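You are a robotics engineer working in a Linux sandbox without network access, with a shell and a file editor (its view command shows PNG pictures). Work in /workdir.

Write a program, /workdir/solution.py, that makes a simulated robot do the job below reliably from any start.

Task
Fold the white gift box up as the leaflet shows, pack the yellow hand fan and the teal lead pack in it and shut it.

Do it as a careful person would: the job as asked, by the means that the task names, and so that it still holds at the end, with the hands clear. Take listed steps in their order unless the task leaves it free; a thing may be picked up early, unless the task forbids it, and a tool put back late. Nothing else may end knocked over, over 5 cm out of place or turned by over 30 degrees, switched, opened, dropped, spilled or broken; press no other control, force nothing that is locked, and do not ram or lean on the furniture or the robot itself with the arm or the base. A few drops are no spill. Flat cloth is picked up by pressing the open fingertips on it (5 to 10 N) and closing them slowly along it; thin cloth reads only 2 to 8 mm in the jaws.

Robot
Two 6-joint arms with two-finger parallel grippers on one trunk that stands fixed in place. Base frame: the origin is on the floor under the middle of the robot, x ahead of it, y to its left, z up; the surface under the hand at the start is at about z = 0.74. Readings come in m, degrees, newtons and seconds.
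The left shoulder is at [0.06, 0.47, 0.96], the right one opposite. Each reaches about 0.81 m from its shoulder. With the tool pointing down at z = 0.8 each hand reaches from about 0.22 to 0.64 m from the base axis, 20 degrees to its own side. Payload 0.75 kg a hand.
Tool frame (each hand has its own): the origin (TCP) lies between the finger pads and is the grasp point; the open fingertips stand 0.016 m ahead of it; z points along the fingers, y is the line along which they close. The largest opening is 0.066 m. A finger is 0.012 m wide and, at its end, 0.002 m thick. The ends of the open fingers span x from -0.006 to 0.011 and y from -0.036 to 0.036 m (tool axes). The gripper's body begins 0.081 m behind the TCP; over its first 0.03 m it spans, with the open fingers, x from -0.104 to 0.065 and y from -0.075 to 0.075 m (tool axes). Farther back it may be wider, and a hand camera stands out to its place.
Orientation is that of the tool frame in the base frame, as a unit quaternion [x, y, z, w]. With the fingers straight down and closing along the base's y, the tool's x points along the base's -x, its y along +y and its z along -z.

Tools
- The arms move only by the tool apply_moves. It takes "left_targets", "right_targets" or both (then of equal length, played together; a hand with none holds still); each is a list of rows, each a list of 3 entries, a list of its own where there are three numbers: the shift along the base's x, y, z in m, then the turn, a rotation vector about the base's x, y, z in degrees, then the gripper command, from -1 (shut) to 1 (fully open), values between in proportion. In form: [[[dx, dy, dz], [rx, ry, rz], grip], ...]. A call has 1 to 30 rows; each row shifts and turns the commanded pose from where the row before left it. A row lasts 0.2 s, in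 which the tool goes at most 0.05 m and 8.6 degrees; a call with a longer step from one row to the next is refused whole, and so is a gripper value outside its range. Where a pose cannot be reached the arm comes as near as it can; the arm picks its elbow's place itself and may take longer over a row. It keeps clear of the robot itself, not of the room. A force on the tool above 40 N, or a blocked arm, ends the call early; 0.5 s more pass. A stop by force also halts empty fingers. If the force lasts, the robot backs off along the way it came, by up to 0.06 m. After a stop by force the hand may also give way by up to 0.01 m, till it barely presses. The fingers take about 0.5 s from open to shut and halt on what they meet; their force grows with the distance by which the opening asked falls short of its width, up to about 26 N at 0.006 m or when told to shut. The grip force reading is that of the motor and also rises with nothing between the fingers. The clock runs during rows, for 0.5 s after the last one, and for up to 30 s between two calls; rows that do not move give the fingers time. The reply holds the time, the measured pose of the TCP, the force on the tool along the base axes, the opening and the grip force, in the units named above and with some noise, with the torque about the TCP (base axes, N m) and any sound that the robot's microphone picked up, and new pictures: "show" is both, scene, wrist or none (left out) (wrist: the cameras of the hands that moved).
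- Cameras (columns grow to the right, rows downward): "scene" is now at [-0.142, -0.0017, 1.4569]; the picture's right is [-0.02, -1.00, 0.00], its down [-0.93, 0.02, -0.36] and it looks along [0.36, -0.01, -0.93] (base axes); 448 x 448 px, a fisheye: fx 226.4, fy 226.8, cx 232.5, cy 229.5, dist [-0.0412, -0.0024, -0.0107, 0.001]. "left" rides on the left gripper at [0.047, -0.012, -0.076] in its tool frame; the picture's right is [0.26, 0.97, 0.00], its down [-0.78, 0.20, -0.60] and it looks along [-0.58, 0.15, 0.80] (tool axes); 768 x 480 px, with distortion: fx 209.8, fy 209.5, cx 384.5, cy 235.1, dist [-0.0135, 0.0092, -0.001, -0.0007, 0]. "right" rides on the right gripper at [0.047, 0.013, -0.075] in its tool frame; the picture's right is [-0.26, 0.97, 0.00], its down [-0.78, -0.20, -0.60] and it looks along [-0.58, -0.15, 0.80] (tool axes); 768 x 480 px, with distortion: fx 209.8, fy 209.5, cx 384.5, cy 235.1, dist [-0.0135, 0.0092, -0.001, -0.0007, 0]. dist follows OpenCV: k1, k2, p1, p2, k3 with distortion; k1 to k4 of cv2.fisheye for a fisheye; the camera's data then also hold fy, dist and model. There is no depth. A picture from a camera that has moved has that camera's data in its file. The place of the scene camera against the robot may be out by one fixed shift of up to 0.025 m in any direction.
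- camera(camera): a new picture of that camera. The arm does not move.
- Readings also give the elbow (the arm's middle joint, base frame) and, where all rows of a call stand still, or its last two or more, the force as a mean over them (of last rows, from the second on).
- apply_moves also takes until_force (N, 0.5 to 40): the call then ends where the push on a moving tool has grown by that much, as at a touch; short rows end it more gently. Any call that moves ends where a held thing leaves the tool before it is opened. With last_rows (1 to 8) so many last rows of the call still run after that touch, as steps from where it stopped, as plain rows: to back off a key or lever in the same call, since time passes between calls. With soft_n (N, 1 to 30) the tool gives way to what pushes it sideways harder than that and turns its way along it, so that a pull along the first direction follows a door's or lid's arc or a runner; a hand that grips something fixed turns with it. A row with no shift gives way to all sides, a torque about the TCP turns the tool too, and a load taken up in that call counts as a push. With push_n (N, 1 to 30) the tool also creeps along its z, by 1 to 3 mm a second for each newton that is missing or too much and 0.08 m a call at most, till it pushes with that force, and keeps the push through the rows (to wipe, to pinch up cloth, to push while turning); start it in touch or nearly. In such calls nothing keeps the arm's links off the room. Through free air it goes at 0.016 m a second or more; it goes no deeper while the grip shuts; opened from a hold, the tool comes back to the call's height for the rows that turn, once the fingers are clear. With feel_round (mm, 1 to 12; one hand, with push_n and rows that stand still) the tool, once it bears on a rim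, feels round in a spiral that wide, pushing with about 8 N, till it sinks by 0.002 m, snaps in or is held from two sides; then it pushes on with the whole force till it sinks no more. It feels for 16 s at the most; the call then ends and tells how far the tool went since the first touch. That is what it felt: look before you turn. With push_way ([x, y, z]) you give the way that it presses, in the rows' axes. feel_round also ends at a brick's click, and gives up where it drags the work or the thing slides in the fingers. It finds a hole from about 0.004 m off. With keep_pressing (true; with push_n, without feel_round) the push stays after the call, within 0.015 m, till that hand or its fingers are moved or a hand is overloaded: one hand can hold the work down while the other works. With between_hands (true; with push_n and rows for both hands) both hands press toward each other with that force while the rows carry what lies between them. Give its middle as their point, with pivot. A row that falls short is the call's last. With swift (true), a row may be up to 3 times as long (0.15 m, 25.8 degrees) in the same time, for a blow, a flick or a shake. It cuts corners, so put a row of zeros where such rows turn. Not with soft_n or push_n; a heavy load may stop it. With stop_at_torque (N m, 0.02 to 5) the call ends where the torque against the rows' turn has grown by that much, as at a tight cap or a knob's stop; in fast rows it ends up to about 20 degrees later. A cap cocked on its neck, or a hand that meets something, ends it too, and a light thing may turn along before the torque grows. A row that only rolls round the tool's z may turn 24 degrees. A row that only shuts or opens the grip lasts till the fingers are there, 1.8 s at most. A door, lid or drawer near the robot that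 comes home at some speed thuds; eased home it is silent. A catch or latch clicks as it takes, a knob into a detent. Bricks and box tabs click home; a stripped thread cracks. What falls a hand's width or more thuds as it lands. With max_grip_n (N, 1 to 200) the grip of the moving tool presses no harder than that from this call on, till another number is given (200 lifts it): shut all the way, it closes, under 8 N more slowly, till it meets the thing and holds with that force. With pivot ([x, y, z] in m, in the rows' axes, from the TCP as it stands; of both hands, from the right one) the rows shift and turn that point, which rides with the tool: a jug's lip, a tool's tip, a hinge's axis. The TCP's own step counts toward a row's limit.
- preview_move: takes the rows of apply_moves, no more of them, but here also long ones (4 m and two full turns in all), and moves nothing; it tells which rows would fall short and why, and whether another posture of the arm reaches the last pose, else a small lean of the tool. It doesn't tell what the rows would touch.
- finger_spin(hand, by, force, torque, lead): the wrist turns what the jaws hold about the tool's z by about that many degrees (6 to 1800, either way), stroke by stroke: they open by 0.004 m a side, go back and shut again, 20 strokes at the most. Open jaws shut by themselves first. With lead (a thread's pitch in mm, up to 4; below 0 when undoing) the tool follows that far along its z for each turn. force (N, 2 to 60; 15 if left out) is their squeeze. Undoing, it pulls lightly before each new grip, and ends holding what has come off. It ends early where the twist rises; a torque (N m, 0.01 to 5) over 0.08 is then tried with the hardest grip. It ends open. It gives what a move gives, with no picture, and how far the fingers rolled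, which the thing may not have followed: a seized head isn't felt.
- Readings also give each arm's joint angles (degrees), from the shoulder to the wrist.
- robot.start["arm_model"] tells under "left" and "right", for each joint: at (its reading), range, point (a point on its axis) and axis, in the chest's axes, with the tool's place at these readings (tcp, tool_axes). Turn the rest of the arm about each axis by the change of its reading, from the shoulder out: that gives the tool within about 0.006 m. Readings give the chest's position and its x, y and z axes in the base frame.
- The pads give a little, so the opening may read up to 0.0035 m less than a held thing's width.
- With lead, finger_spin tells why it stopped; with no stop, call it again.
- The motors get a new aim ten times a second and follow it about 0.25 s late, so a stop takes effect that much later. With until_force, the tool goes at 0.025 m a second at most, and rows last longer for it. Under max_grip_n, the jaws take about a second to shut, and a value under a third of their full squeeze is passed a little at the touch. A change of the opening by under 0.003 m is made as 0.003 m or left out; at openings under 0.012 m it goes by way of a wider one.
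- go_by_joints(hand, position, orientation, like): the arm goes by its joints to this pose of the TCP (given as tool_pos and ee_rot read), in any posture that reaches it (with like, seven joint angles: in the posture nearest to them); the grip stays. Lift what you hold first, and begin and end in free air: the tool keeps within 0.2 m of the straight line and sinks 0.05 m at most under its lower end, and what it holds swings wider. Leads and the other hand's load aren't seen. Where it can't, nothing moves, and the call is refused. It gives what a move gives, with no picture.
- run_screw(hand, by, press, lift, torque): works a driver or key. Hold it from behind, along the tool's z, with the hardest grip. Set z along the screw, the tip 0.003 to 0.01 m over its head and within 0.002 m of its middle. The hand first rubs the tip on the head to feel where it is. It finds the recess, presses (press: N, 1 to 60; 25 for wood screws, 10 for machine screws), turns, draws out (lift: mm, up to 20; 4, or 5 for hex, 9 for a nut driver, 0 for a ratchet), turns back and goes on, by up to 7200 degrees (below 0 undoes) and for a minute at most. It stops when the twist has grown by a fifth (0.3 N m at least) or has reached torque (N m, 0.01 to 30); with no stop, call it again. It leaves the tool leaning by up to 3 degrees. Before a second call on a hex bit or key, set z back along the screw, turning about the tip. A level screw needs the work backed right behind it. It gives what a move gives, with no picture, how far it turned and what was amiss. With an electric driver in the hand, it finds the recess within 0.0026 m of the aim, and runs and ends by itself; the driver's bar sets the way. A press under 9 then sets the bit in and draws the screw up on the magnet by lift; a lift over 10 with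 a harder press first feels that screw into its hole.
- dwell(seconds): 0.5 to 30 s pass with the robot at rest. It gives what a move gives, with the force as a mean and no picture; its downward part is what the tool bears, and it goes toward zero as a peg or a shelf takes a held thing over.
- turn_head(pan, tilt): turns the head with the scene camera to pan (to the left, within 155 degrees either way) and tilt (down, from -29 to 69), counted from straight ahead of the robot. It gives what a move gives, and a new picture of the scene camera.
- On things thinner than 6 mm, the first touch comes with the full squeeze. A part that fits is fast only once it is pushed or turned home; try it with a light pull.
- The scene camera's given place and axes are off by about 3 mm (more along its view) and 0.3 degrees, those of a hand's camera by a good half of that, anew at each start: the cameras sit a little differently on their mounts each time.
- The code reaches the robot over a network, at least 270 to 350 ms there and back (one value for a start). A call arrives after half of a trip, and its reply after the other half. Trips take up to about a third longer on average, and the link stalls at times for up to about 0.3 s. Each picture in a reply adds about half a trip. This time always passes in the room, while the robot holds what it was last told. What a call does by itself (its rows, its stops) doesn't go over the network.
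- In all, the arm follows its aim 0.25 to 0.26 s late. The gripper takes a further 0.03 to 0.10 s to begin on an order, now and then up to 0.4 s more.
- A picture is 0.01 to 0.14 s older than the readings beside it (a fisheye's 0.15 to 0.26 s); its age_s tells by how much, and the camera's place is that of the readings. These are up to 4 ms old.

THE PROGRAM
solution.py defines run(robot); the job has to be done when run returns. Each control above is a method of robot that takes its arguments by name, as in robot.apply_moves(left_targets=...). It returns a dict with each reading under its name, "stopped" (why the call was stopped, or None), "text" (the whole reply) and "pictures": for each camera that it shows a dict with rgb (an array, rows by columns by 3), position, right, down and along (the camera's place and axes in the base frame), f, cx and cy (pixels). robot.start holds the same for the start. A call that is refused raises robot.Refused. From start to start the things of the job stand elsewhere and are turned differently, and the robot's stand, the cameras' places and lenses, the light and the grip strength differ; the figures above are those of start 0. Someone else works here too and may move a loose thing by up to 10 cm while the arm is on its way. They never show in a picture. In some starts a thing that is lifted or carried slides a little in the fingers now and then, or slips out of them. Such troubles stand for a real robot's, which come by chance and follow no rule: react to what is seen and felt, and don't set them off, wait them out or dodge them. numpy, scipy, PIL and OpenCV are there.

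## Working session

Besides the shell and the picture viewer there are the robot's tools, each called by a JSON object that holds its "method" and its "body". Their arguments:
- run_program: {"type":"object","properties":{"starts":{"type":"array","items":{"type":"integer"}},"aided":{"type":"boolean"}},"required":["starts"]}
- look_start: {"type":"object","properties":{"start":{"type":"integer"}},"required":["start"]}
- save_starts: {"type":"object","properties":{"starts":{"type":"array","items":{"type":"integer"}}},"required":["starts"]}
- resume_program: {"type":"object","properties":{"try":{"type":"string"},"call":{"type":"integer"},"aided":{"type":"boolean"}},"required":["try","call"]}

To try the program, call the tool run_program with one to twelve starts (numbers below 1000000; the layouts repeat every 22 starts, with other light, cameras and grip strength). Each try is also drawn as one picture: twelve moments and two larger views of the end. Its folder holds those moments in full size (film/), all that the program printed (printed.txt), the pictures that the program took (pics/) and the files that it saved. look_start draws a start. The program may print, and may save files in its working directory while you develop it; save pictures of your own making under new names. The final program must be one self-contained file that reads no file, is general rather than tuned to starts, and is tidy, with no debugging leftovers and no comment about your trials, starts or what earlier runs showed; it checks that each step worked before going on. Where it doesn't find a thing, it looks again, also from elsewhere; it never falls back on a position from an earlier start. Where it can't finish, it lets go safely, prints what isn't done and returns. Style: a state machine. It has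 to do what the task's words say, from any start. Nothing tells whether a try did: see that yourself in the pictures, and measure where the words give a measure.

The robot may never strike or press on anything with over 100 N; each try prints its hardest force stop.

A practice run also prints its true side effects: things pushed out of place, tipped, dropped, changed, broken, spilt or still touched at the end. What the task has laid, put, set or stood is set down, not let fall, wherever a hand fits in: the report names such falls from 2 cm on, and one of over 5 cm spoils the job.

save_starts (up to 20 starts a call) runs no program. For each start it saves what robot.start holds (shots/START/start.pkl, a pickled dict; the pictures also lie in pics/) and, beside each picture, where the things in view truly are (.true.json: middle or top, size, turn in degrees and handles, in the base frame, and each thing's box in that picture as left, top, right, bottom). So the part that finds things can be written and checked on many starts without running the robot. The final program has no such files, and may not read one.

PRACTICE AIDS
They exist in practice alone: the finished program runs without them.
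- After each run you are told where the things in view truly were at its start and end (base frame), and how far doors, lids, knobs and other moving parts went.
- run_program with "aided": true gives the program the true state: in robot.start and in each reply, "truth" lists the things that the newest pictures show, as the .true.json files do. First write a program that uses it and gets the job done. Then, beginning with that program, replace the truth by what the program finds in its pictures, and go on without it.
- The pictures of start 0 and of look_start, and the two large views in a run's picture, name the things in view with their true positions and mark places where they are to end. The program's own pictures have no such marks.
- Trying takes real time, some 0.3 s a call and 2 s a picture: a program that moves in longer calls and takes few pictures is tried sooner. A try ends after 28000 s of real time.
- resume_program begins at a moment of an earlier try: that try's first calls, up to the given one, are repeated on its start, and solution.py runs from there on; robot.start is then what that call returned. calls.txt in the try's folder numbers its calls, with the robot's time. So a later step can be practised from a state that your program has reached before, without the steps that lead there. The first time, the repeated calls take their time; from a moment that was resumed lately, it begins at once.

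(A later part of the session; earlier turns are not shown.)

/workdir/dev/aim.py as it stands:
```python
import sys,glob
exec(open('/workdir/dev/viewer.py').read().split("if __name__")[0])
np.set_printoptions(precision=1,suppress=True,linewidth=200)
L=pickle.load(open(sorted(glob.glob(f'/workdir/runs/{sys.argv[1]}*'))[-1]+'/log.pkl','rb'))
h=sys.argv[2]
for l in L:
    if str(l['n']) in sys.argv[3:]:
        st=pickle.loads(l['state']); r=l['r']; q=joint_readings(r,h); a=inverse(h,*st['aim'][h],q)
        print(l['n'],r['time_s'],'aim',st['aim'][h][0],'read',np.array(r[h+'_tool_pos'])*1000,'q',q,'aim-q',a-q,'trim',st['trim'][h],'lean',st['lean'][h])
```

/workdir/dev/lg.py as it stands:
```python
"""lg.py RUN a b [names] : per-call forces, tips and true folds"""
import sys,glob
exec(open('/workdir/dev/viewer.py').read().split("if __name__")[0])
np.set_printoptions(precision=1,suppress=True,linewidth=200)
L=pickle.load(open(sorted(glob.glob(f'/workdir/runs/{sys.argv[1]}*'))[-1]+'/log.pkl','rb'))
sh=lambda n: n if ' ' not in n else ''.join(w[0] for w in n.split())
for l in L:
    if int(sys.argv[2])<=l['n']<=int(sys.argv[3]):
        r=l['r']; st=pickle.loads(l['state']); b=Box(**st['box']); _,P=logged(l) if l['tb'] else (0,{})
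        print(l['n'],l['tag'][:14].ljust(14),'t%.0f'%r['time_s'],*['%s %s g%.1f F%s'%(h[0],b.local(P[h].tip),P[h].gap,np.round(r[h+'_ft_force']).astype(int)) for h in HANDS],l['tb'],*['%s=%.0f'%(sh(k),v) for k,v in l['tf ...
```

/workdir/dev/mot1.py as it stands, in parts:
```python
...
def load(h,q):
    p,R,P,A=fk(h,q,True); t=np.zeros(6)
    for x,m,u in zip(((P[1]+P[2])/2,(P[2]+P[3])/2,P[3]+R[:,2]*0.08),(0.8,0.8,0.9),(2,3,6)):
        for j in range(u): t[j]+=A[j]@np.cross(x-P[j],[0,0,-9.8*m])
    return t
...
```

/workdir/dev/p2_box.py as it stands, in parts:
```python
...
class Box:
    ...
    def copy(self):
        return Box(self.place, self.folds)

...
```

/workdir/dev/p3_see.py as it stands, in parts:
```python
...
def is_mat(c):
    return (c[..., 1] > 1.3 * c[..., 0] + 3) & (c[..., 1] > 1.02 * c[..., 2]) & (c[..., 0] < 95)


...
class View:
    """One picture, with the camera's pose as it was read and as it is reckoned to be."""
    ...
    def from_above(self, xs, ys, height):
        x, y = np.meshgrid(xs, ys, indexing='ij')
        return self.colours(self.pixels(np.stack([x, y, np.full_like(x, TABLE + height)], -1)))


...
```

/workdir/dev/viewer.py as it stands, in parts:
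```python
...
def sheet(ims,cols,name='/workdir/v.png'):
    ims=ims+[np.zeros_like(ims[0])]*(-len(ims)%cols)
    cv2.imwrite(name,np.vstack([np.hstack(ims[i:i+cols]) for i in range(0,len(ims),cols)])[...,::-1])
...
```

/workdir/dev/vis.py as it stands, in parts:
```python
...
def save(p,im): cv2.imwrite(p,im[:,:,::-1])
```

View /workdir/runs/065_start2/film.png

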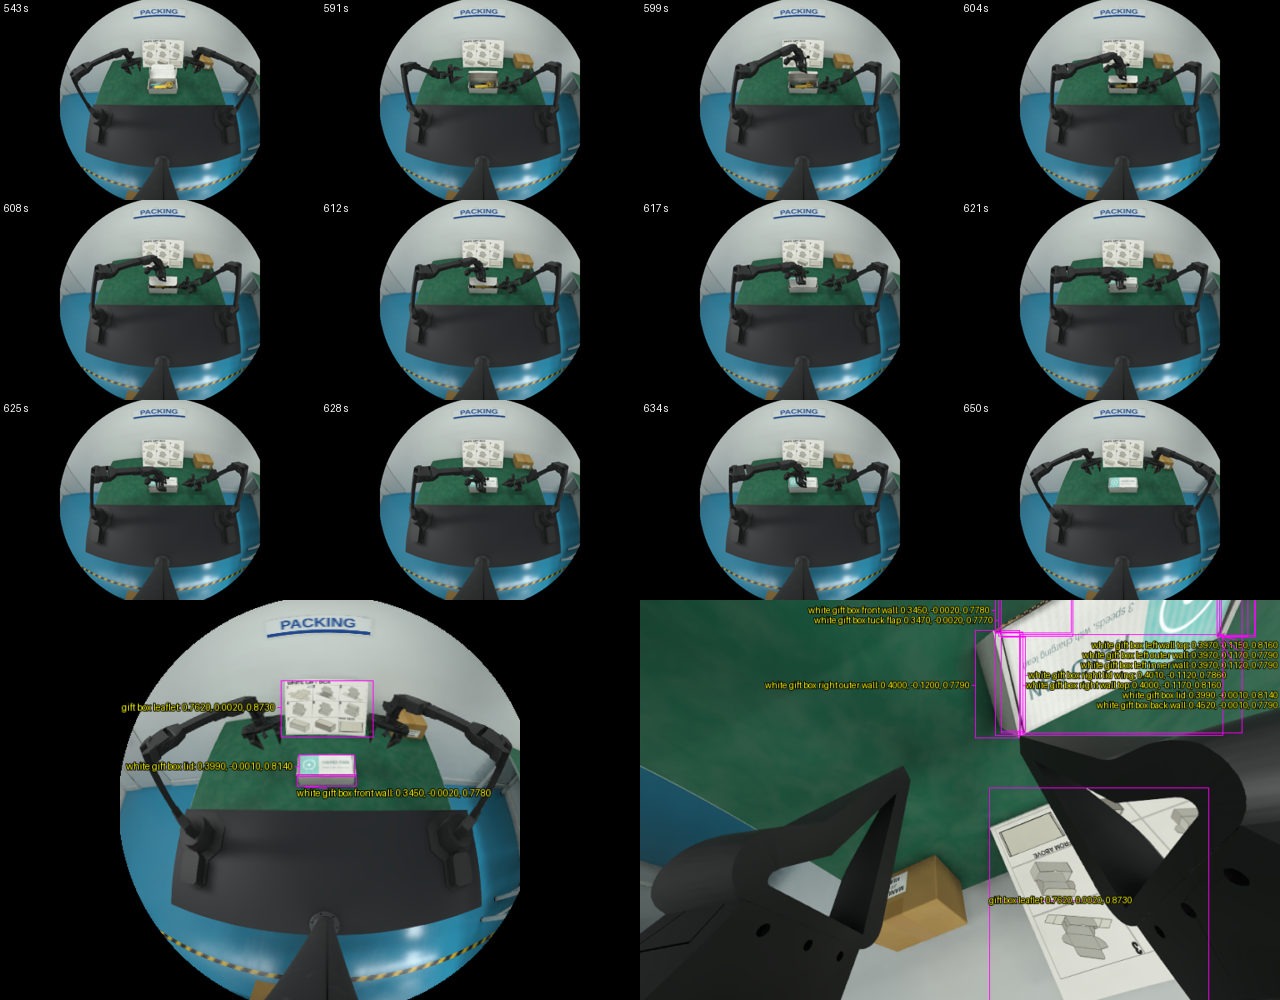

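```bash
cd /workdir && python3 dev/aim.py 065 left 215 216 218 219 220 221 222 223 224 225 226; python3 dev/lg.py 065 215 226 lid flap | cut -c1-150; python3 - <<'E'
import pickle
L=pickle.load(open('/workdir/runs/065_start2/log.pkl','rb'))
for l in L[:13]:
    st=pickle.loads(l['state']); print(l['n'],l['goal']['left']['force'].round(1),l['goal']['left']['tip'].round(1),st['box']['place'].round(1),l['gauge'].round(1))
E
```

```text
215 597.2 aim [407.6 -17.3 984.4] read [408.7 -17.2 980.3] q [ 49.8  41.9  43.8  14.3  78.6 139.7] aim-q [ 0.1 -0.6  0.3  0.  -0.1 -0.1] trim [-0.1  0.   0.1 -0.2 -0.   0. ] lean [ 1.  1.  1.  1. -1. -1.]
216 599.1 aim [402.5 -16.  995.7] read [405.6 -15.8 964.2] q [ 50.   40.7  48.9  14.3  74.9 139. ] aim-q [ 0.1 -3.3  0.5  0.3 -0.3 -0.2] trim [-0.1 -0.1  0.3 -0.1  0.1  0. ] lean [ 1. -1.  1.  1. -1. -1.]
218 604.0 aim [372.9 -16.3 948.4] read [373.  -15.3 921. ] q [ 52.7  36.6  64.5  14.5  63.3 138.6] aim-q [ 0.1 -3.   0.5  0.1 -0.4 -0. ] trim [-0.1 -0.1  0.3 -0.1  0.1  0. ] lean [ 1. -1.  1.  1. -1. -1.]
219 606.0 aim [381.1 -11.2 904.4] read [376.3 -15.1 903.8] q [ 52.5  37.8  65.6  14.6  61.1 138.1] aim-q [-0.5 -0.3  0.4 -0.2 -0.3 -0.5] trim [-0.1 -0.1  0.3 -0.1  0.1  0. ] lean [-1.  1.  1.  1. -1. -1.]
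220 608.0 aim [395.7 -10.5 896.1] read [387.3 -12.5 890.3] q [ 51.4  39.7  65.   15.   60.2 136.8] aim-q [-0.5 -0.4 -0.5 -0.7 -0.3 -0.2] trim [-0.1 -0.1  0.3 -0.1  0.1  0. ] lean [-1.  1. -1.  1. -1. -1.]
221 609.8 aim [395.9  -9.1 881.4] read [390.7 -11.7 877.8] q [ 51.2  41.   64.9  15.   59.4 136.2] aim-q [-0.5 -0.6  0.4 -0.2 -0.6 -0.3] trim [-0.1 -0.1  0.3 -0.1  0.1  0. ] lean [-1.   1.   0.9  1.  -1.  -1. ]
222 611.6 aim [391.2 -13.6 901.2] read [388.8 -12.3 874. ] q [ 51.9  39.9  67.7  13.5  55.8 136.3] aim-q [ 0.  -3.   0.5 -0.3 -0.4  0.4] trim [-0.1 -0.1  0.3 -0.1  0.1  0. ] lean [ 1. -1.  1. -1. -1.  1.]
223 614.7 aim [391.2 -13.6 901.2] read [389.  -11.9 874.4] q [ 51.9  39.8  67.8  13.3  55.7 136.8] aim-q [ 0.  -2.9  0.4 -0.1 -0.3 -0.1] trim [-0.1 -0.1  0.3 -0.1  0.1  0. ] lean [ 1. -1.  1. -1. -1.  1.]
224 616.7 aim [385.8 -13.5 885.7] read [382.5 -12.2 857.6] q [ 54.9  37.6  75.7   5.6  45.  140.6] aim-q [-0.2 -3.2  0.8 -0.2 -0.7  0.3] trim [-0.1 -0.1  0.3 -0.1  0.1  0. ] lean [ 1. -1.  1. -1. -1.  1.]
225 618.8 aim [379.3 -13.3 871.9] read [376.4 -11.3 844.9] q [ 58.6  35.7  83.7  -9.7  33.7 153. ] aim-q [-0.1 -3.1  0.8 -0.6 -0.6  0.4] trim [-0.1 -0.1  0.3 -0.1  0.1  0. ] lean [ 1. -1.  1. -1. -1.  1.]
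226 620.8 aim [353.  -22.1 879.1] read [353.2 -14.5 848.5] q [ 58.7  34.9  83.1   0.5  38.  146.8] aim-q [ 0.5 -2.9 -0.4 -0.2  0.3  0.3] trim [-0.1 -0.1  0.3 -0.1  0.1  0. ] lean [-1. -1. -1.  1.  1. -1.]
215 settle<tuck_fl t597 l [ 21.2 -31.3 226.5] g66.0 F[ 2 -2  3] r [ -47.  -110.6   78.3] g0.0 F[ 1  2 16] (391, -2, -1.0, 0) lid=9 flap=47
216 tuck_flap      t599 l [ 18.  -29.4 210.9] g66.0 F[ 12 -15   3] r [ -47.  -110.6   78.3] g0.0 F[ 0  1 17] (391, -2, -1.0, 0) lid=11 flap=50
217 tuck_flap      t602 l [ -5.  -29.8 190.8] g66.0 F[ 10 -13   1] r [ -47.  -110.6   78.3] g0.0 F[ 1  1 17] (391, -2, -1.0, 0) lid=20 flap=57
218 tuck_flap      t604 l [-14.  -28.5 167.4] g66.0 F[  9 -12   1] r [ -47.  -110.6   78.3] g0.0 F[ 0  2 16] (391, -2, -1.0, 0) lid=31 flap=59
219 tuck_flap      t606 l [-10.8 -28.3 150.6] g66.0 F[ 0 -2  5] r [ -47.  -110.6   78.3] g0.0 F[ 1  1 18] (391, -2, -1.0, 0) lid=35 flap=73
220 tuck_flap      t608 l [  0.3 -25.4 136. ] g66.0 F[-9  6  1] r [ -47.  -110.6   78.3] g0.0 F[ 0  1 17] (391, -2, -1.0, 0) lid=36 flap=96
221 tuck_flap      t610 l [  3.1 -25.1 124. ] g55.5 F[-6  4  3] r [ -47.  -110.6   78.3] g0.0 F[ 1  2 18] (391, -2, -1.0, 0) lid=40 flap=114
222 tuck_flap      t612 l [  2.3 -25.5 120.9] g55.5 F[  8 -11   1] r [ -47.  -110.6   78.3] g0.0 F[ 1  1 18] (391, -2, -1.0, 0) lid=41 flap=116
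223 tuck_flap      t615 l [  2.9 -25.1 121.3] g55.3 F[ 4 -6 -1] r [ -44.3 -147.8  113.6] g0.0 F[ 6  4 -5] (399, -2, 1.0, 0) lid=42 flap=108
224 tuck_flap      t617 l [ -3.3 -25.8 105.2] g58.5 F[  6 -10  -1] r [ -44.3 -147.6  114.6] g0.0 F[ 4  4 -6] (399, -2, 1.0, 0) lid=54 flap=109
225 tuck_flap      t619 l [ -8.4 -26.   93.4] g58.5 F[  6 -10  -2] r [ -44.8 -147.9  114.3] g0.0 F[ 4  2 -6] (399, -2, 1.0, 0) lid=63 flap=108
226 tuck_flap      t621 l [-31.9 -28.5  96.6] g65.8 F[ 0  1 -4] r [ -45.5 -148.1  114.4] g0.0 F[ 4  2 -6] (399, -2, 1.0, 0) lid=68 flap=105
214 [0. 0. 0.] [408.4 -30.3 967.3] [ 3.888e+02 -4.000e-01  2.000e-01] [ 4.2 -1.9 -0.8]
215 [0. 0. 0.] [408.4 -30.3 967.3] [ 3.888e+02 -4.000e-01  2.000e-01] [ 4.2 -1.9 -0.8]
216 [0. 0. 0.] [405.  -30.3 949.4] [ 3.888e+02 -4.000e-01  2.000e-01] [ 4.2 -1.9 -0.8]
217 [-0.1 -0.  -0.6] [383.  -30.4 929. ] [ 3.888e+02 -4.000e-01  2.000e-01] [ 4.2 -1.9 -0.8]
218 [ 0.1  0.  -1.1] [372.8 -30.4 906.8] [ 3.888e+02 -4.000e-01  2.000e-01] [ 4.2 -1.9 -0.8]
219 [ 0.6  0.  -1.6] [375.7 -30.4 890.9] [ 3.888e+02 -4.000e-01  2.000e-01] [ 4.2 -1.9 -0.8]
220 [ 1.3  0.  -1.7] [383.5 -30.4 878.7] [ 3.888e+02 -4.000e-01  2.000e-01] [ 4.2 -1.9 -0.8]
221 [ 1.1  0.  -1.7] [387.  -30.4 867.7] [ 3.888e+02 -4.000e-01  2.000e-01] [ 4.2 -1.9 -0.8]
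222 [ 0.8  0.  -2. ] [384.5 -30.4 860.6] [ 3.888e+02 -4.000e-01  2.000e-01] [ 4.2 -1.9 -0.8]
223 [ 0.8  0.  -2. ] [384.5 -30.4 860.6] [ 3.888e+02 -4.000e-01  2.000e-01] [ 4.2 -1.9 -0.8]
224 [ 1.1  0.  -1.8] [378.7 -30.4 846.1] [ 3.888e+02 -4.000e-01  2.000e-01] [ 4.2 -1.9 -0.8]
225 [ 1.4  0.  -1.7] [372.6 -30.4 833.6] [ 3.888e+02 -4.000e-01  2.000e-01] [ 4.2 -1.9 -0.8]
226 [-0.7 -0.  -1.3] [357.2 -30.5 838. ] [ 3.888e+02 -4.000e-01  2.000e-01] [ 4.2 -1.9 -0.8]
```

```bash
cd /workdir && grep -h "look" runs/057_start2/printed.txt runs/059_start2/printed.txt runs/053_start2/printed.txt runs/051_start2/printed.txt runs/037_start2/printed.txt; grep -h "box=" runs/059_start2/printed.txt | tail -5; cat dev/b6.py dev/b5.py dev/b4.py dev/b1.py
```

```text
  look 147 t398 [390.   1.   1.] err [-0.5 -0.6  0.5] 210 lid=-86/-85(5) rbe=81/82(15) rfe=87/85(11)
  look 176 t480 [389.  -0.   0.] err [-0.5 -0.5 -0.1] 190 lid=-87/-85(6) rw=93/81(11) lw=95/89(15) flap=1/0(8)
  look 197 t544 [389.  -0.   0.] err [-0.5 -0.5  0. ] 201 lid=-86/-85(5) rw=90/81(17) lw=96/89(20) flap=-4/0(9)
  look 29 t73 [293.   1.   1.] err [0.5 0.6 0.3] 140 
  look 68 t169 [393.  -4.   0.] err [-0.4 -0.8  0.9] 269 back=81/80(23) lid=-84/-84(7) lw=75/71(15) rw=87/82(22) lbe=-29/-30(23) rbe=-36/-36(25)
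  look 83 t213 [395.  -4.   2.] err [-1.3 -1.6  0.4] 313 front=93/94(0) back=82/82(24) lid=-84/-83(2) lfe=-40/-41(23) lbe=-28/-29(24) rfe=-41/-41(24) rbe=-32/-32(25)
  look 92 t246 [395.  -4.   2.] err [-1.2 -1.7  0.3] 299 front=93/94(0) back=81/83(30) lid=-90/-90(5) lfe=-40/-41(24) lbe=85/81(17) rfe=-41/-41(20) rbe=83/82(18)
  look 101 t279 [394.  -4.   1.] err [-1.3 -1.1  0.2] 310 front=87/87(24) back=78/80(30) lid=-89/-90(7) lfe=73/69(14) lbe=85/81(18) rfe=73/69(13) rbe=84/82(19)
def body(m):
    h='left'; o='right'; m.quiet=False; at=partial(m.side_pose,h)
    def lifting(outer, radius=64, tool=35, gap=OPEN):
        m.shape = Box(m.box.place, {**m.box.folds, h + ' outer': outer, h + ' top': 5, h + ' inner': 40})
        point = arc(SIDE_HINGE, Y, outer, radius) - arc(0, Y, outer + 90, 1)
        return m.at(h, point, -arc(0, Y, tool, 1), -arc(0, Y, tool + 90, 1), gap, 1)
    def rolling(inner, tool, radius, ahead, slack=0):
        tip = m.local(h, m.side_pose(h, 90, 140, inner, radius, off=0.75).tip)
        return m.side_pose(h, 90, 140, inner, radius, (119 + slack - tip[1]) / sin(tool), tool, -1, 0.75, ahead, -0.5 * Y)
    m.move({h:[at(45,47,92,105,36), at(45, 47, 90, 105, 40, 60, 0, 45, 0), lifting(25, 170),lifting(12, 150), lifting(14, 105)]}, step=15,show='both')
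    m.move({h:[lifting(22,72),lifting(45,66)]},step=8,rest=1,show='both')
    m.move({h:[lifting(65), lifting(80), lifting(90, tool=40)]},step=8,rest=1,show='both')
    for step in ((165, 42, 26, 0), (185, 50, 29, 4), (210, 64, 34, 9), (235, 80, 38, 15), (252, 88, 40, 15), (260, 90, 40, 15)):
        m.move({h: rolling(*step)}, step=6, turn=4, rest=1, show='both') or m.move({h: rolling(*step)}, step=6, turn=4, rest=1, show='both')
    def straddle(z,gap,down=0): return m.at(h,[0,116,z],lean(0,15),Y,gap,0,-down*UP)
    for grip in (12,):
        m.sure(m.move({h:straddle(45,14)},rest=1,show='both'))
        m.move({h:straddle(45,0)},rest=6,show='both',max_grip_n=grip) or m.move({h:straddle(45,0)},rest=6,show='both',max_grip_n=grip)
        for z in (42,36,28): m.move({h:straddle(z,0,grip)},step=3,rest=1,show='both')
        m.move({h:straddle(28,14)},rest=2,show='both')
    m.move({h:straddle(45,30)},rest=3,show='both',max_grip_n=200)
def body(m):
    h='left'; o='right'; m.quiet=False
    m.squeeze_front_ears(); m.crease_side(h)
    m.let_go(o); m.look([o],{'front':8,'back':8,'lid':8,'right back ear':8,'right front ear':8})
    m.square_back(o); m.roll_side(h)
    m.move({h:m.goal[h].but(gap=0)},rest=3,show='both')
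    m.move({h:m.side_pose(h,90,180,270,48,30,90,0,-2,15)},rest=3,show='both')
def sg(m,hand,outer,top,inner,gap=0,radius=50,tool=None,finger=0,off=0,ahead=8,force=(0,0,0)):
    m.shape=Box(m.box.place,{**m.box.folds,hand+' outer':outer,hand+' top':top-outer,hand+' inner':inner-top})
    point=arc(arc(arc(np.array([0,HALF_L,CARD/2]),Y,outer,75.1),Y,top,4.7),Y,inner,radius)-arc(0,Y,inner+90,off)
    tool=inner if tool is None else tool
    return m.at(hand,point,X*sin(ahead)-arc(0,Y,tool,1),-arc(0,Y,tool+90,1),gap,finger,force)
def ear(m,hand,wall,slant,e,gap=0,out=0):
    s=1 if wall=='back' else -1
    m.shape=Box(m.box.place,{**m.box.folds,wall:slant,f'{hand} {wall} ear':e})
    point=np.array([s*(HALF_W+47),146,0])+s*X*out
    return m.at(hand,point,-s*X*cos(6)-Y*sin(6)*s,-UP,gap,frame=m.shape.frames()[f'{hand} {wall} ear'])
def fork(m,h,outer,tool=35,gap=66,radius=64,off=1,ahead=0,push=0):
    point=arc(np.array([0,HALF_L,CARD/2]),Y,outer,radius)-arc(0,Y,outer+90,off)
    m.shape=Box(m.box.place,{**m.box.folds,h+' outer':outer,h+' top':51,h+' inner':14})
    return m.at(h,point,X*sin(ahead)-arc(0,Y,tool,1),-arc(0,Y,tool+90,1),gap,1,-push*Y)
def roll(m,h,inner,tool,r,ahead,push=1,top=70,slack=0):
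    tip=arc(arc(np.array([0,HALF_L,75.85]),Y,90+top,4.7),Y,inner,r)+arc(0,Y,inner-90,.75)
    gap=min(66,(119+slack-tip[1])/sin(tool))
    m.shape=Box(m.box.place,{**m.box.folds,h+' outer':90,h+' top':top,h+' inner':inner-90-top})
    return m.at(h,tip,X*sin(ahead)-arc(0,Y,tool,1),-arc(0,Y,tool+90,1),gap,-1,-push*Y)
def body(m):
    h='left'; o='right'; m.quiet=False; g=partial(sg,m,h,ahead=15); F=partial(fork,m,h); R=partial(roll,m,h)
    m.move({h:F(89,40)},rest=1)
    q=m.pose(o).but(gap=0); m.move({o:[q,q.but(15*UP),m.at(o,[0,60,110],lean(10),-X)]})
    for wall,e in(('front',69),('back',81)):
        m.move({o:[ear(m,o,wall,77,e,36,55),ear(m,o,wall,77,e,36),ear(m,o,wall,77,e)]},step=15,rest=3,show='both')
        m.move({o:[ear(m,o,wall,slant,e) for slant in(83,88,93)]},step=5,rest=2,show='both')
        if wall=='front': m.move({o:[ear(m,o,wall,92,e,24),ear(m,o,wall,92,e,24,55)]},step=15,rest=1,show='both')
    for inner,tool,r,ahead in((165,42,24,0),(185,50,27,4),(210,64,32,9),(235,80,38,15),(255,88,44,15),(264,90,48,15)):
        m.move({h:R(inner,tool,r,ahead,.5)},step=6,turn=4,rest=1,show='both') or m.move({h:R(inner,tool,r,ahead,.5)},step=6,turn=4,rest=1,show='both')
    m.move({h:R(270,90,48,15,0,90,1)},rest=3,show='both')
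    m.move({h:g(90,180,270,0,48,90,-1,.75)},rest=3,show='both')
    m.move({h:g(90,180,270,30,48,90,0,-2)},rest=3,show='both')
def body(m):
    m.quiet=m.mute=True; m.survey()
    m.wings(); m.back_wall(); print(m.changes()); m.mute=False;  m.front_wall(); m.quiet=False; m.ears('back'); m.ears('front')
```

```bash
cd /workdir && ls runs/059_start2/pics | tr '\n' ' ' | cut -c1-1500; grep -n "take\|pack" runs/059_start2/printed.txt | head -40; python3 - <<'E'
import json,glob
for s in range(22):
    t=json.load(open(glob.glob(f'/workdir/shots/{s}/pics/*scene*.true.json')[0]))
    t=t if isinstance(t,list) else t.get('things',t)
    print(s,[(o['name'][:8],[round(v*1000) for v in o['centre']],o['yaw'],[round(v*1000) for v in o['size']]) for o in t if 'fan' in o['name'] or 'pack' in o['name']])
E
```

```text
226_left.json 226_left.png 226_right.json 226_right.png 226_scene.json 226_scene.png 227_right.json 227_right.png 228_right.json 228_right.png 229_right.json 229_right.png 230_right.json 230_right.png 231_right.json 231_right.png 232_right.json 232_right.png 233_right.json 233_right.png 235_right.json 235_right.png 237_right.json 237_right.png 238_right.json 238_right.png 238_scene.json 238_scene.png 239_left.json 239_left.png 240_left.json 240_left.png 241_left.json 241_left.png 242_left.json 242_left.png 243_left.json 243_left.png 244_left.json 244_left.png 245_left.json 245_left.png 246_left.json 246_left.png 247_left.json 247_left.png 247_scene.json 247_scene.png 248_right.json 248_right.png 
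1:#178 take<pack r e[ 1  1 -1] w22.5 | 
3:#179 take<pack r e[0 2 1] w22.5 | 
4:#181 pack r e[-2 -2  0] w22.5 | 
5:#182 pack r e[-2 -1  0] w22.5 | 
6:#183 pack r e[-2  1 -4] | 
7:#184 pack r e[ 3 -2  4] | 
8:#185 pack r e[ 3 -2  5] | 
9:#186 pack r e[1 0 4] | 
10:#189 take<pack l e[-1  0 -2] w33.3 | 
12:#190 take<pack l e[-2  0 -5] w33.3 | 
13:#191 travel<pack l e[ 1  1 -6] w33.3 | 
14:#192 pack l e[-1  1  0] w33.3 | 
15:#193 pack l e[-1  1 -1] w33.3 | 
16:#194 pack l e[-1  0 -1] | 
17:#195 pack l e[-1  0  1] | 
19:[{'name': 'yellow hand fan', 'centre': [0.382, 0.002, 0.78], 'size': [0.188, 0.06, 0.067], 'yaw': 91.0, 'tilt': 7, 'foot_top_z': [0.734, 0.825]}, {'name': 'teal lead pack', 'centre': [0.417, 0.063, 0.753], 'size': [0.09, 0.024, 0.022], 'yaw': 97.0, 'tilt': 0, 'foot_top_z': [0.742, 0.764]}]
0 [('yellow h', [522, 285, 774], -55.0, [188, 60, 67]), ('teal lea', [353, -448, 751], 29.0, [90, 24, 22])]
1 [('yellow h', [439, 250, 774], 139.0, [188, 60, 67]), ('teal lea', [326, -320, 751], -145.0, [90, 24, 22])]
2 [('yellow h', [448, 446, 774], -15.0, [188, 60, 67]), ('teal lea', [440, -285, 751], -155.0, [90, 24, 22])]
3 [('yellow h', [549, 343, 774], 13.0, [188, 60, 67]), ('teal lea', [421, -259, 751], 108.0, [90, 24, 22])]
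4 [('yellow h', [510, 328, 774], 47.0, [188, 60, 67]), ('teal lea', [312, -442, 751], -11.0, [90, 24, 22])]
5 [('yellow h', [553, 484, 774], 107.0, [188, 60, 67]), ('teal lea', [510, -275, 751], -106.0, [90, 24, 22])]
6 [('yellow h', [428, 422, 774], 74.0, [188, 60, 67]), ('teal lea', [420, -283, 751], 80.0, [90, 24, 22])]
7 [('yellow h', [540, 305, 774], -92.0, [188, 60, 67]), ('teal lea', [391, -346, 751], -88.0, [90, 24, 22])]
8 [('yellow h', [388, 401, 774], 90.0, [188, 60, 67]), ('teal lea', [542, -295, 751], -152.0, [90, 24, 22])]
9 [('yellow h', [451, 248, 774], -67.0, [188, 60, 67]), ('teal lea', [295, -485, 751], -116.0, [90, 24, 22])]
10 [('yellow h', [339, 397, 774], 154.0, [188, 60, 67]), ('teal lea', [363, -354, 751], -33.0, [90, 24, 22])]
11 [('yellow h', [433, 377, 774], 113.0, [188, 60, 67]), ('teal lea', [486, -211, 751], 34.0, [90, 24, 22])]
12 [('yellow h', [437, 383, 774], 13.0, [188, 60, 67]), ('teal lea', [570, -195, 751], 61.0, [90, 24, 22])]
13 [('yellow h', [507, 245, 774], -12.0, [188, 60, 67]), ('teal lea', [480, -331, 751], 77.0, [90, 24, 22])]
14 [('yellow h', [250, 371, 774], 147.0, [188, 60, 67]), ('teal lea', [374, -389, 751], -11.0, [90, 24, 22])]
15 [('yellow h', [504, 304, 774], -79.0, [188, 60, 67]), ('teal lea', [413, -484, 751], 146.0, [90, 24, 22])]
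16 [('yellow h', [380, 341, 774], -58.0, [188, 60, 67]), ('teal lea', [405, -329, 751], -14.0, [90, 24, 22])]
17 [('yellow h', [514, 338, 774], -45.0, [188, 60, 67]), ('teal lea', [490, -234, 751], 69.0, [90, 24, 22])]
18 [('yellow h', [450, 432, 774], -149.0, [188, 60, 67]), ('teal lea', [424, -341, 751], 107.0, [90, 24, 22])]
19 [('yellow h', [431, 339, 774], 126.0, [188, 60, 67]), ('teal lea', [320, -406, 751], 152.0, [90, 24, 22])]
20 [('yellow h', [406, 406, 774], -71.0, [188, 60, 67]), ('teal lea', [278, -391, 751], -70.0, [90, 24, 22])]
21 [('yellow h', [312, 425, 774], 110.0, [188, 60, 67]), ('teal lea', [352, -410, 751], -48.0, [90, 24, 22])]
```

```bash
cd /workdir && python3 - <<'E'
from PIL import Image
W=Image.new('RGB',(1536,480))
for i,n in enumerate(['227_right','239_left']): W.paste(Image.open(f'runs/059_start2/pics/{n}.png'),(768*i,0))
W.resize((1280,400)).save('v.png')
E
```

```text
(no output)
```

View /workdir/v.png

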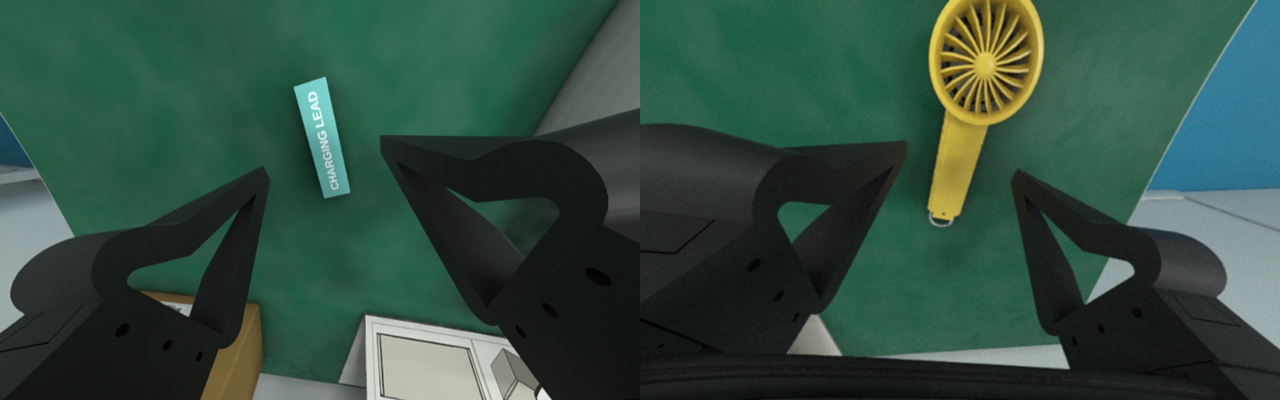

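```bash
cd /workdir && cat > dev/an10.py <<'E'
exec(open('/workdir/dev/viewer.py').read().split("if __name__")[0])
import json,glob
np.set_printoptions(precision=2,suppress=True,linewidth=200)
for s in range(22):
    r=pickle.load(open(f'/workdir/shots/{s}/start.pkl','rb')); out=[]
    for cam in('scene','left','right'):
        v=View(cam,r); T=json.load(open(glob.glob(f'/workdir/shots/{s}/pics/*{cam}*.true.json')[0])); T=T if isinstance(T,list) else T['things']
        m=np.median(v.rgb[is_mat(v.rgb)],0); t='%s mat G%.0f %.2f %.2f'%(cam[0],m[1],m[0]/m[1],m[2]/m[1])
        for o in T:
            if 'pack' in o['name'] or 'fan' in o['name']:
                a,b,c,d=map(int,o['box'] if 'box' in o else o['in_picture']); p=v.rgb[max(b,0):d+1,max(a,0):c+1].reshape(-1,3)
                k=(p[:,2]/p[:,1]>m[2]/m[1]+.15)&(p[:,0]<.75*p[:,1]) if 'pack' in o['name'] else (p[:,0]>.9*p[:,1])&(p[:,2]<.6*p[:,1])
                if k.sum()>5: q=np.median(p[k],0); t+=' %s %.0f %.2f %.2f'%(o['name'][0],q[1],q[0]/q[1],q[2]/q[1])
        out.append(t)
    print(s,' | '.join(out))
E
python3 dev/an10.py 2>&1 | tail -24
```

```text
0 s mat G87 0.51 0.70 y 150 1.17 0.45 t 151 0.68 0.90 | l mat G99 0.49 0.73 y 184 1.09 0.46 t 110 0.56 0.90 | r mat G92 0.50 0.69 y 217 1.12 0.43 t 175 0.62 0.89
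1 s mat G86 0.44 0.73 y 149 1.08 0.49 t 158 0.61 0.92 | l mat G107 0.55 0.76 y 190 1.13 0.46 t 132 0.45 1.20 | r mat G79 0.45 0.72 y 156 1.16 0.44 t 170 0.62 0.93
Traceback (most recent call last):
  File "/workdir/dev/an10.py", line 11, in <module>
    a,b,c,d=map(int,o['box'] if 'box' in o else o['in_picture']); p=v.rgb[max(b,0):d+1,max(a,0):c+1].reshape(-1,3)
                                                ~^^^^^^^^^^^^^^
KeyError: 'in_picture'
```

```bash
cd /workdir && sed -i "s/if 'pack' in o\['name'\] or 'fan' in o\['name'\]:/if ('pack' in o['name'] or 'fan' in o['name']) and 'box' in o:/" dev/an10.py && python3 dev/an10.py 2>&1 | tail -24
```

```text
0 s mat G87 0.51 0.70 y 150 1.17 0.45 t 151 0.68 0.90 | l mat G99 0.49 0.73 y 184 1.09 0.46 t 110 0.56 0.90 | r mat G92 0.50 0.69 y 217 1.12 0.43 t 175 0.62 0.89
1 s mat G86 0.44 0.73 y 149 1.08 0.49 t 158 0.61 0.92 | l mat G107 0.55 0.76 y 190 1.13 0.46 t 132 0.45 1.20 | r mat G79 0.45 0.72 y 156 1.16 0.44 t 170 0.62 0.93
2 s mat G92 0.47 0.74 y 155 1.11 0.47 t 172 0.64 0.93 | l mat G95 0.49 0.76 y 151 1.11 0.45 | r mat G99 0.44 0.76 t 187 0.59 0.95
3 s mat G111 0.49 0.77 y 173 1.09 0.44 t 195 0.63 0.94 | l mat G115 0.58 0.80 y 154 1.10 0.46 | r mat G78 0.43 0.74 y 126 1.09 0.39 t 176 0.60 0.96
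4 s mat G71 0.41 0.77 y 126 1.05 0.44 t 135 0.59 0.97 | l mat G75 0.47 0.77 y 90 1.04 0.46 | r mat G73 0.45 0.72 t 152 0.57 0.93
5 s mat G87 0.47 0.67 y 160 1.16 0.40 t 158 0.65 0.86 | l mat G88 0.41 0.68 y 117 1.19 0.36 | r mat G84 0.50 0.69 y 116 1.13 0.38 t 160 0.64 0.87
6 s mat G88 0.46 0.76 y 141 1.10 0.45 t 152 0.61 0.94 | l mat G91 0.57 0.75 y 141 1.19 0.45 t 92 0.58 0.91 | r mat G79 0.46 0.74 y 112 1.11 0.35 t 172 0.61 0.94
7 s mat G95 0.46 0.72 y 153 1.08 0.47 t 195 0.65 0.93 | l mat G93 0.47 0.74 y 163 1.10 0.46 t 189 0.58 0.94 | r mat G86 0.46 0.74 t 143 0.62 0.95
8 s mat G91 0.48 0.73 y 151 1.12 0.46 t 183 0.66 0.92 | l mat G103 0.52 0.75 y 167 1.16 0.46 t 135 0.47 1.19 | r mat G91 0.46 0.74 t 190 0.62 0.94
9 s mat G92 0.50 0.75 y 156 1.10 0.47 t 165 0.63 0.92 | l mat G87 0.54 0.76 y 128 1.09 0.40 | r mat G75 0.47 0.73 t 160 0.61 0.94
10 s mat G62 0.48 0.73 y 105 1.12 0.50 t 105 0.65 0.93 | l mat G94 0.61 0.78 y 139 1.15 0.41 | r mat G55 0.42 0.74 y 57 1.06 0.31 t 115 0.57 0.95
11 s mat G72 0.44 0.73 y 130 1.10 0.49 t 140 0.61 0.95 | l mat G87 0.60 0.74 y 155 1.19 0.43 t 170 0.63 0.90 | r mat G50 0.40 0.72 y 92 1.12 0.36 t 110 0.57 0.93
12 s mat G73 0.49 0.70 y 118 1.15 0.43 t 137 0.63 0.89 | l mat G87 0.62 0.72 y 122 1.22 0.39 | r mat G86 0.63 0.76 t 115 0.68 0.91
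13 s mat G75 0.47 0.74 y 122 1.13 0.44 t 150 0.66 0.93 | l mat G75 0.51 0.76 y 125 1.12 0.45 t 123 0.58 0.94 | r mat G90 0.45 0.73 y 150 1.13 0.42 t 198 0.62 0.94
14 s mat G66 0.51 0.70 y 101 1.24 0.49 t 119 0.67 0.90 | l mat G77 0.55 0.76 y 94 1.14 0.35 | r mat G63 0.46 0.69 t 132 0.62 0.90
15 s mat G80 0.50 0.71 y 133 1.15 0.45 t 150 0.67 0.91 | l mat G89 0.58 0.73 y 100 1.06 0.50 | r mat G68 0.44 0.73 y 174 1.12 0.42 t 144 0.58 0.93
16 s mat G82 0.52 0.72 y 137 1.17 0.45 t 150 0.66 0.90 | l mat G73 0.57 0.73 y 121 1.16 0.43 | r mat G70 0.48 0.71 y 67 1.14 0.42 t 148 0.62 0.92
17 s mat G92 0.47 0.77 y 161 1.13 0.47 t 170 0.63 0.96 | l mat G74 0.48 0.76 y 163 1.16 0.43 t 105 0.56 0.95 | r mat G81 0.47 0.76 y 102 1.13 0.37 t 168 0.62 0.96
18 s mat G76 0.49 0.79 y 139 1.14 0.50 t 141 0.63 0.98 | l mat G88 0.51 0.80 y 150 1.10 0.46 | r mat G75 0.47 0.81 t 158 0.59 1.02
19 s mat G70 0.44 0.76 y 123 1.11 0.49 t 134 0.63 0.96 | l mat G74 0.57 0.78 y 148 1.12 0.48 t 114 0.48 1.19 | r mat G54 0.44 0.74 y 69 1.10 0.38 t 115 0.58 0.95
20 s mat G86 0.49 0.77 y 147 1.13 0.51 t 149 0.66 0.97 | l mat G91 0.62 0.79 y 131 1.18 0.47 | r mat G80 0.48 0.78 t 171 0.59 0.97
21 s mat G98 0.47 0.75 y 163 1.09 0.48 t 188 0.65 0.96 | l mat G86 0.51 0.76 y 131 1.14 0.41 | r mat G82 0.44 0.75 t 172 0.59 0.97
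```

```bash
cd /workdir && cat > dev/an11.py <<'E'
exec(open('/workdir/dev/viewer.py').read().split("if __name__")[0])
ims=[]
for s in range(22):
    r=pickle.load(open(f'/workdir/shots/{s}/start.pkl','rb')); v=View('scene',r)
    xs,ys=np.arange(1000,50,-6.),np.arange(900,-900,-6.)
    im=np.clip(v.from_above(xs,ys,0)*1.3,0,255).astype(np.uint8).copy()
    for x,y in((400,500),(400,-480),(600,0),(400,600),(400,-600)): cv2.circle(im,(int((900-y)/6),int((1000-x)/6)),2,(255,0,0),-1)
    cv2.putText(im,str(s),(3,12),0,.45,(255,255,0)); ims.append(im)
sheet(ims,4)
E
python3 dev/an11.py
```

```text
(no output)
```

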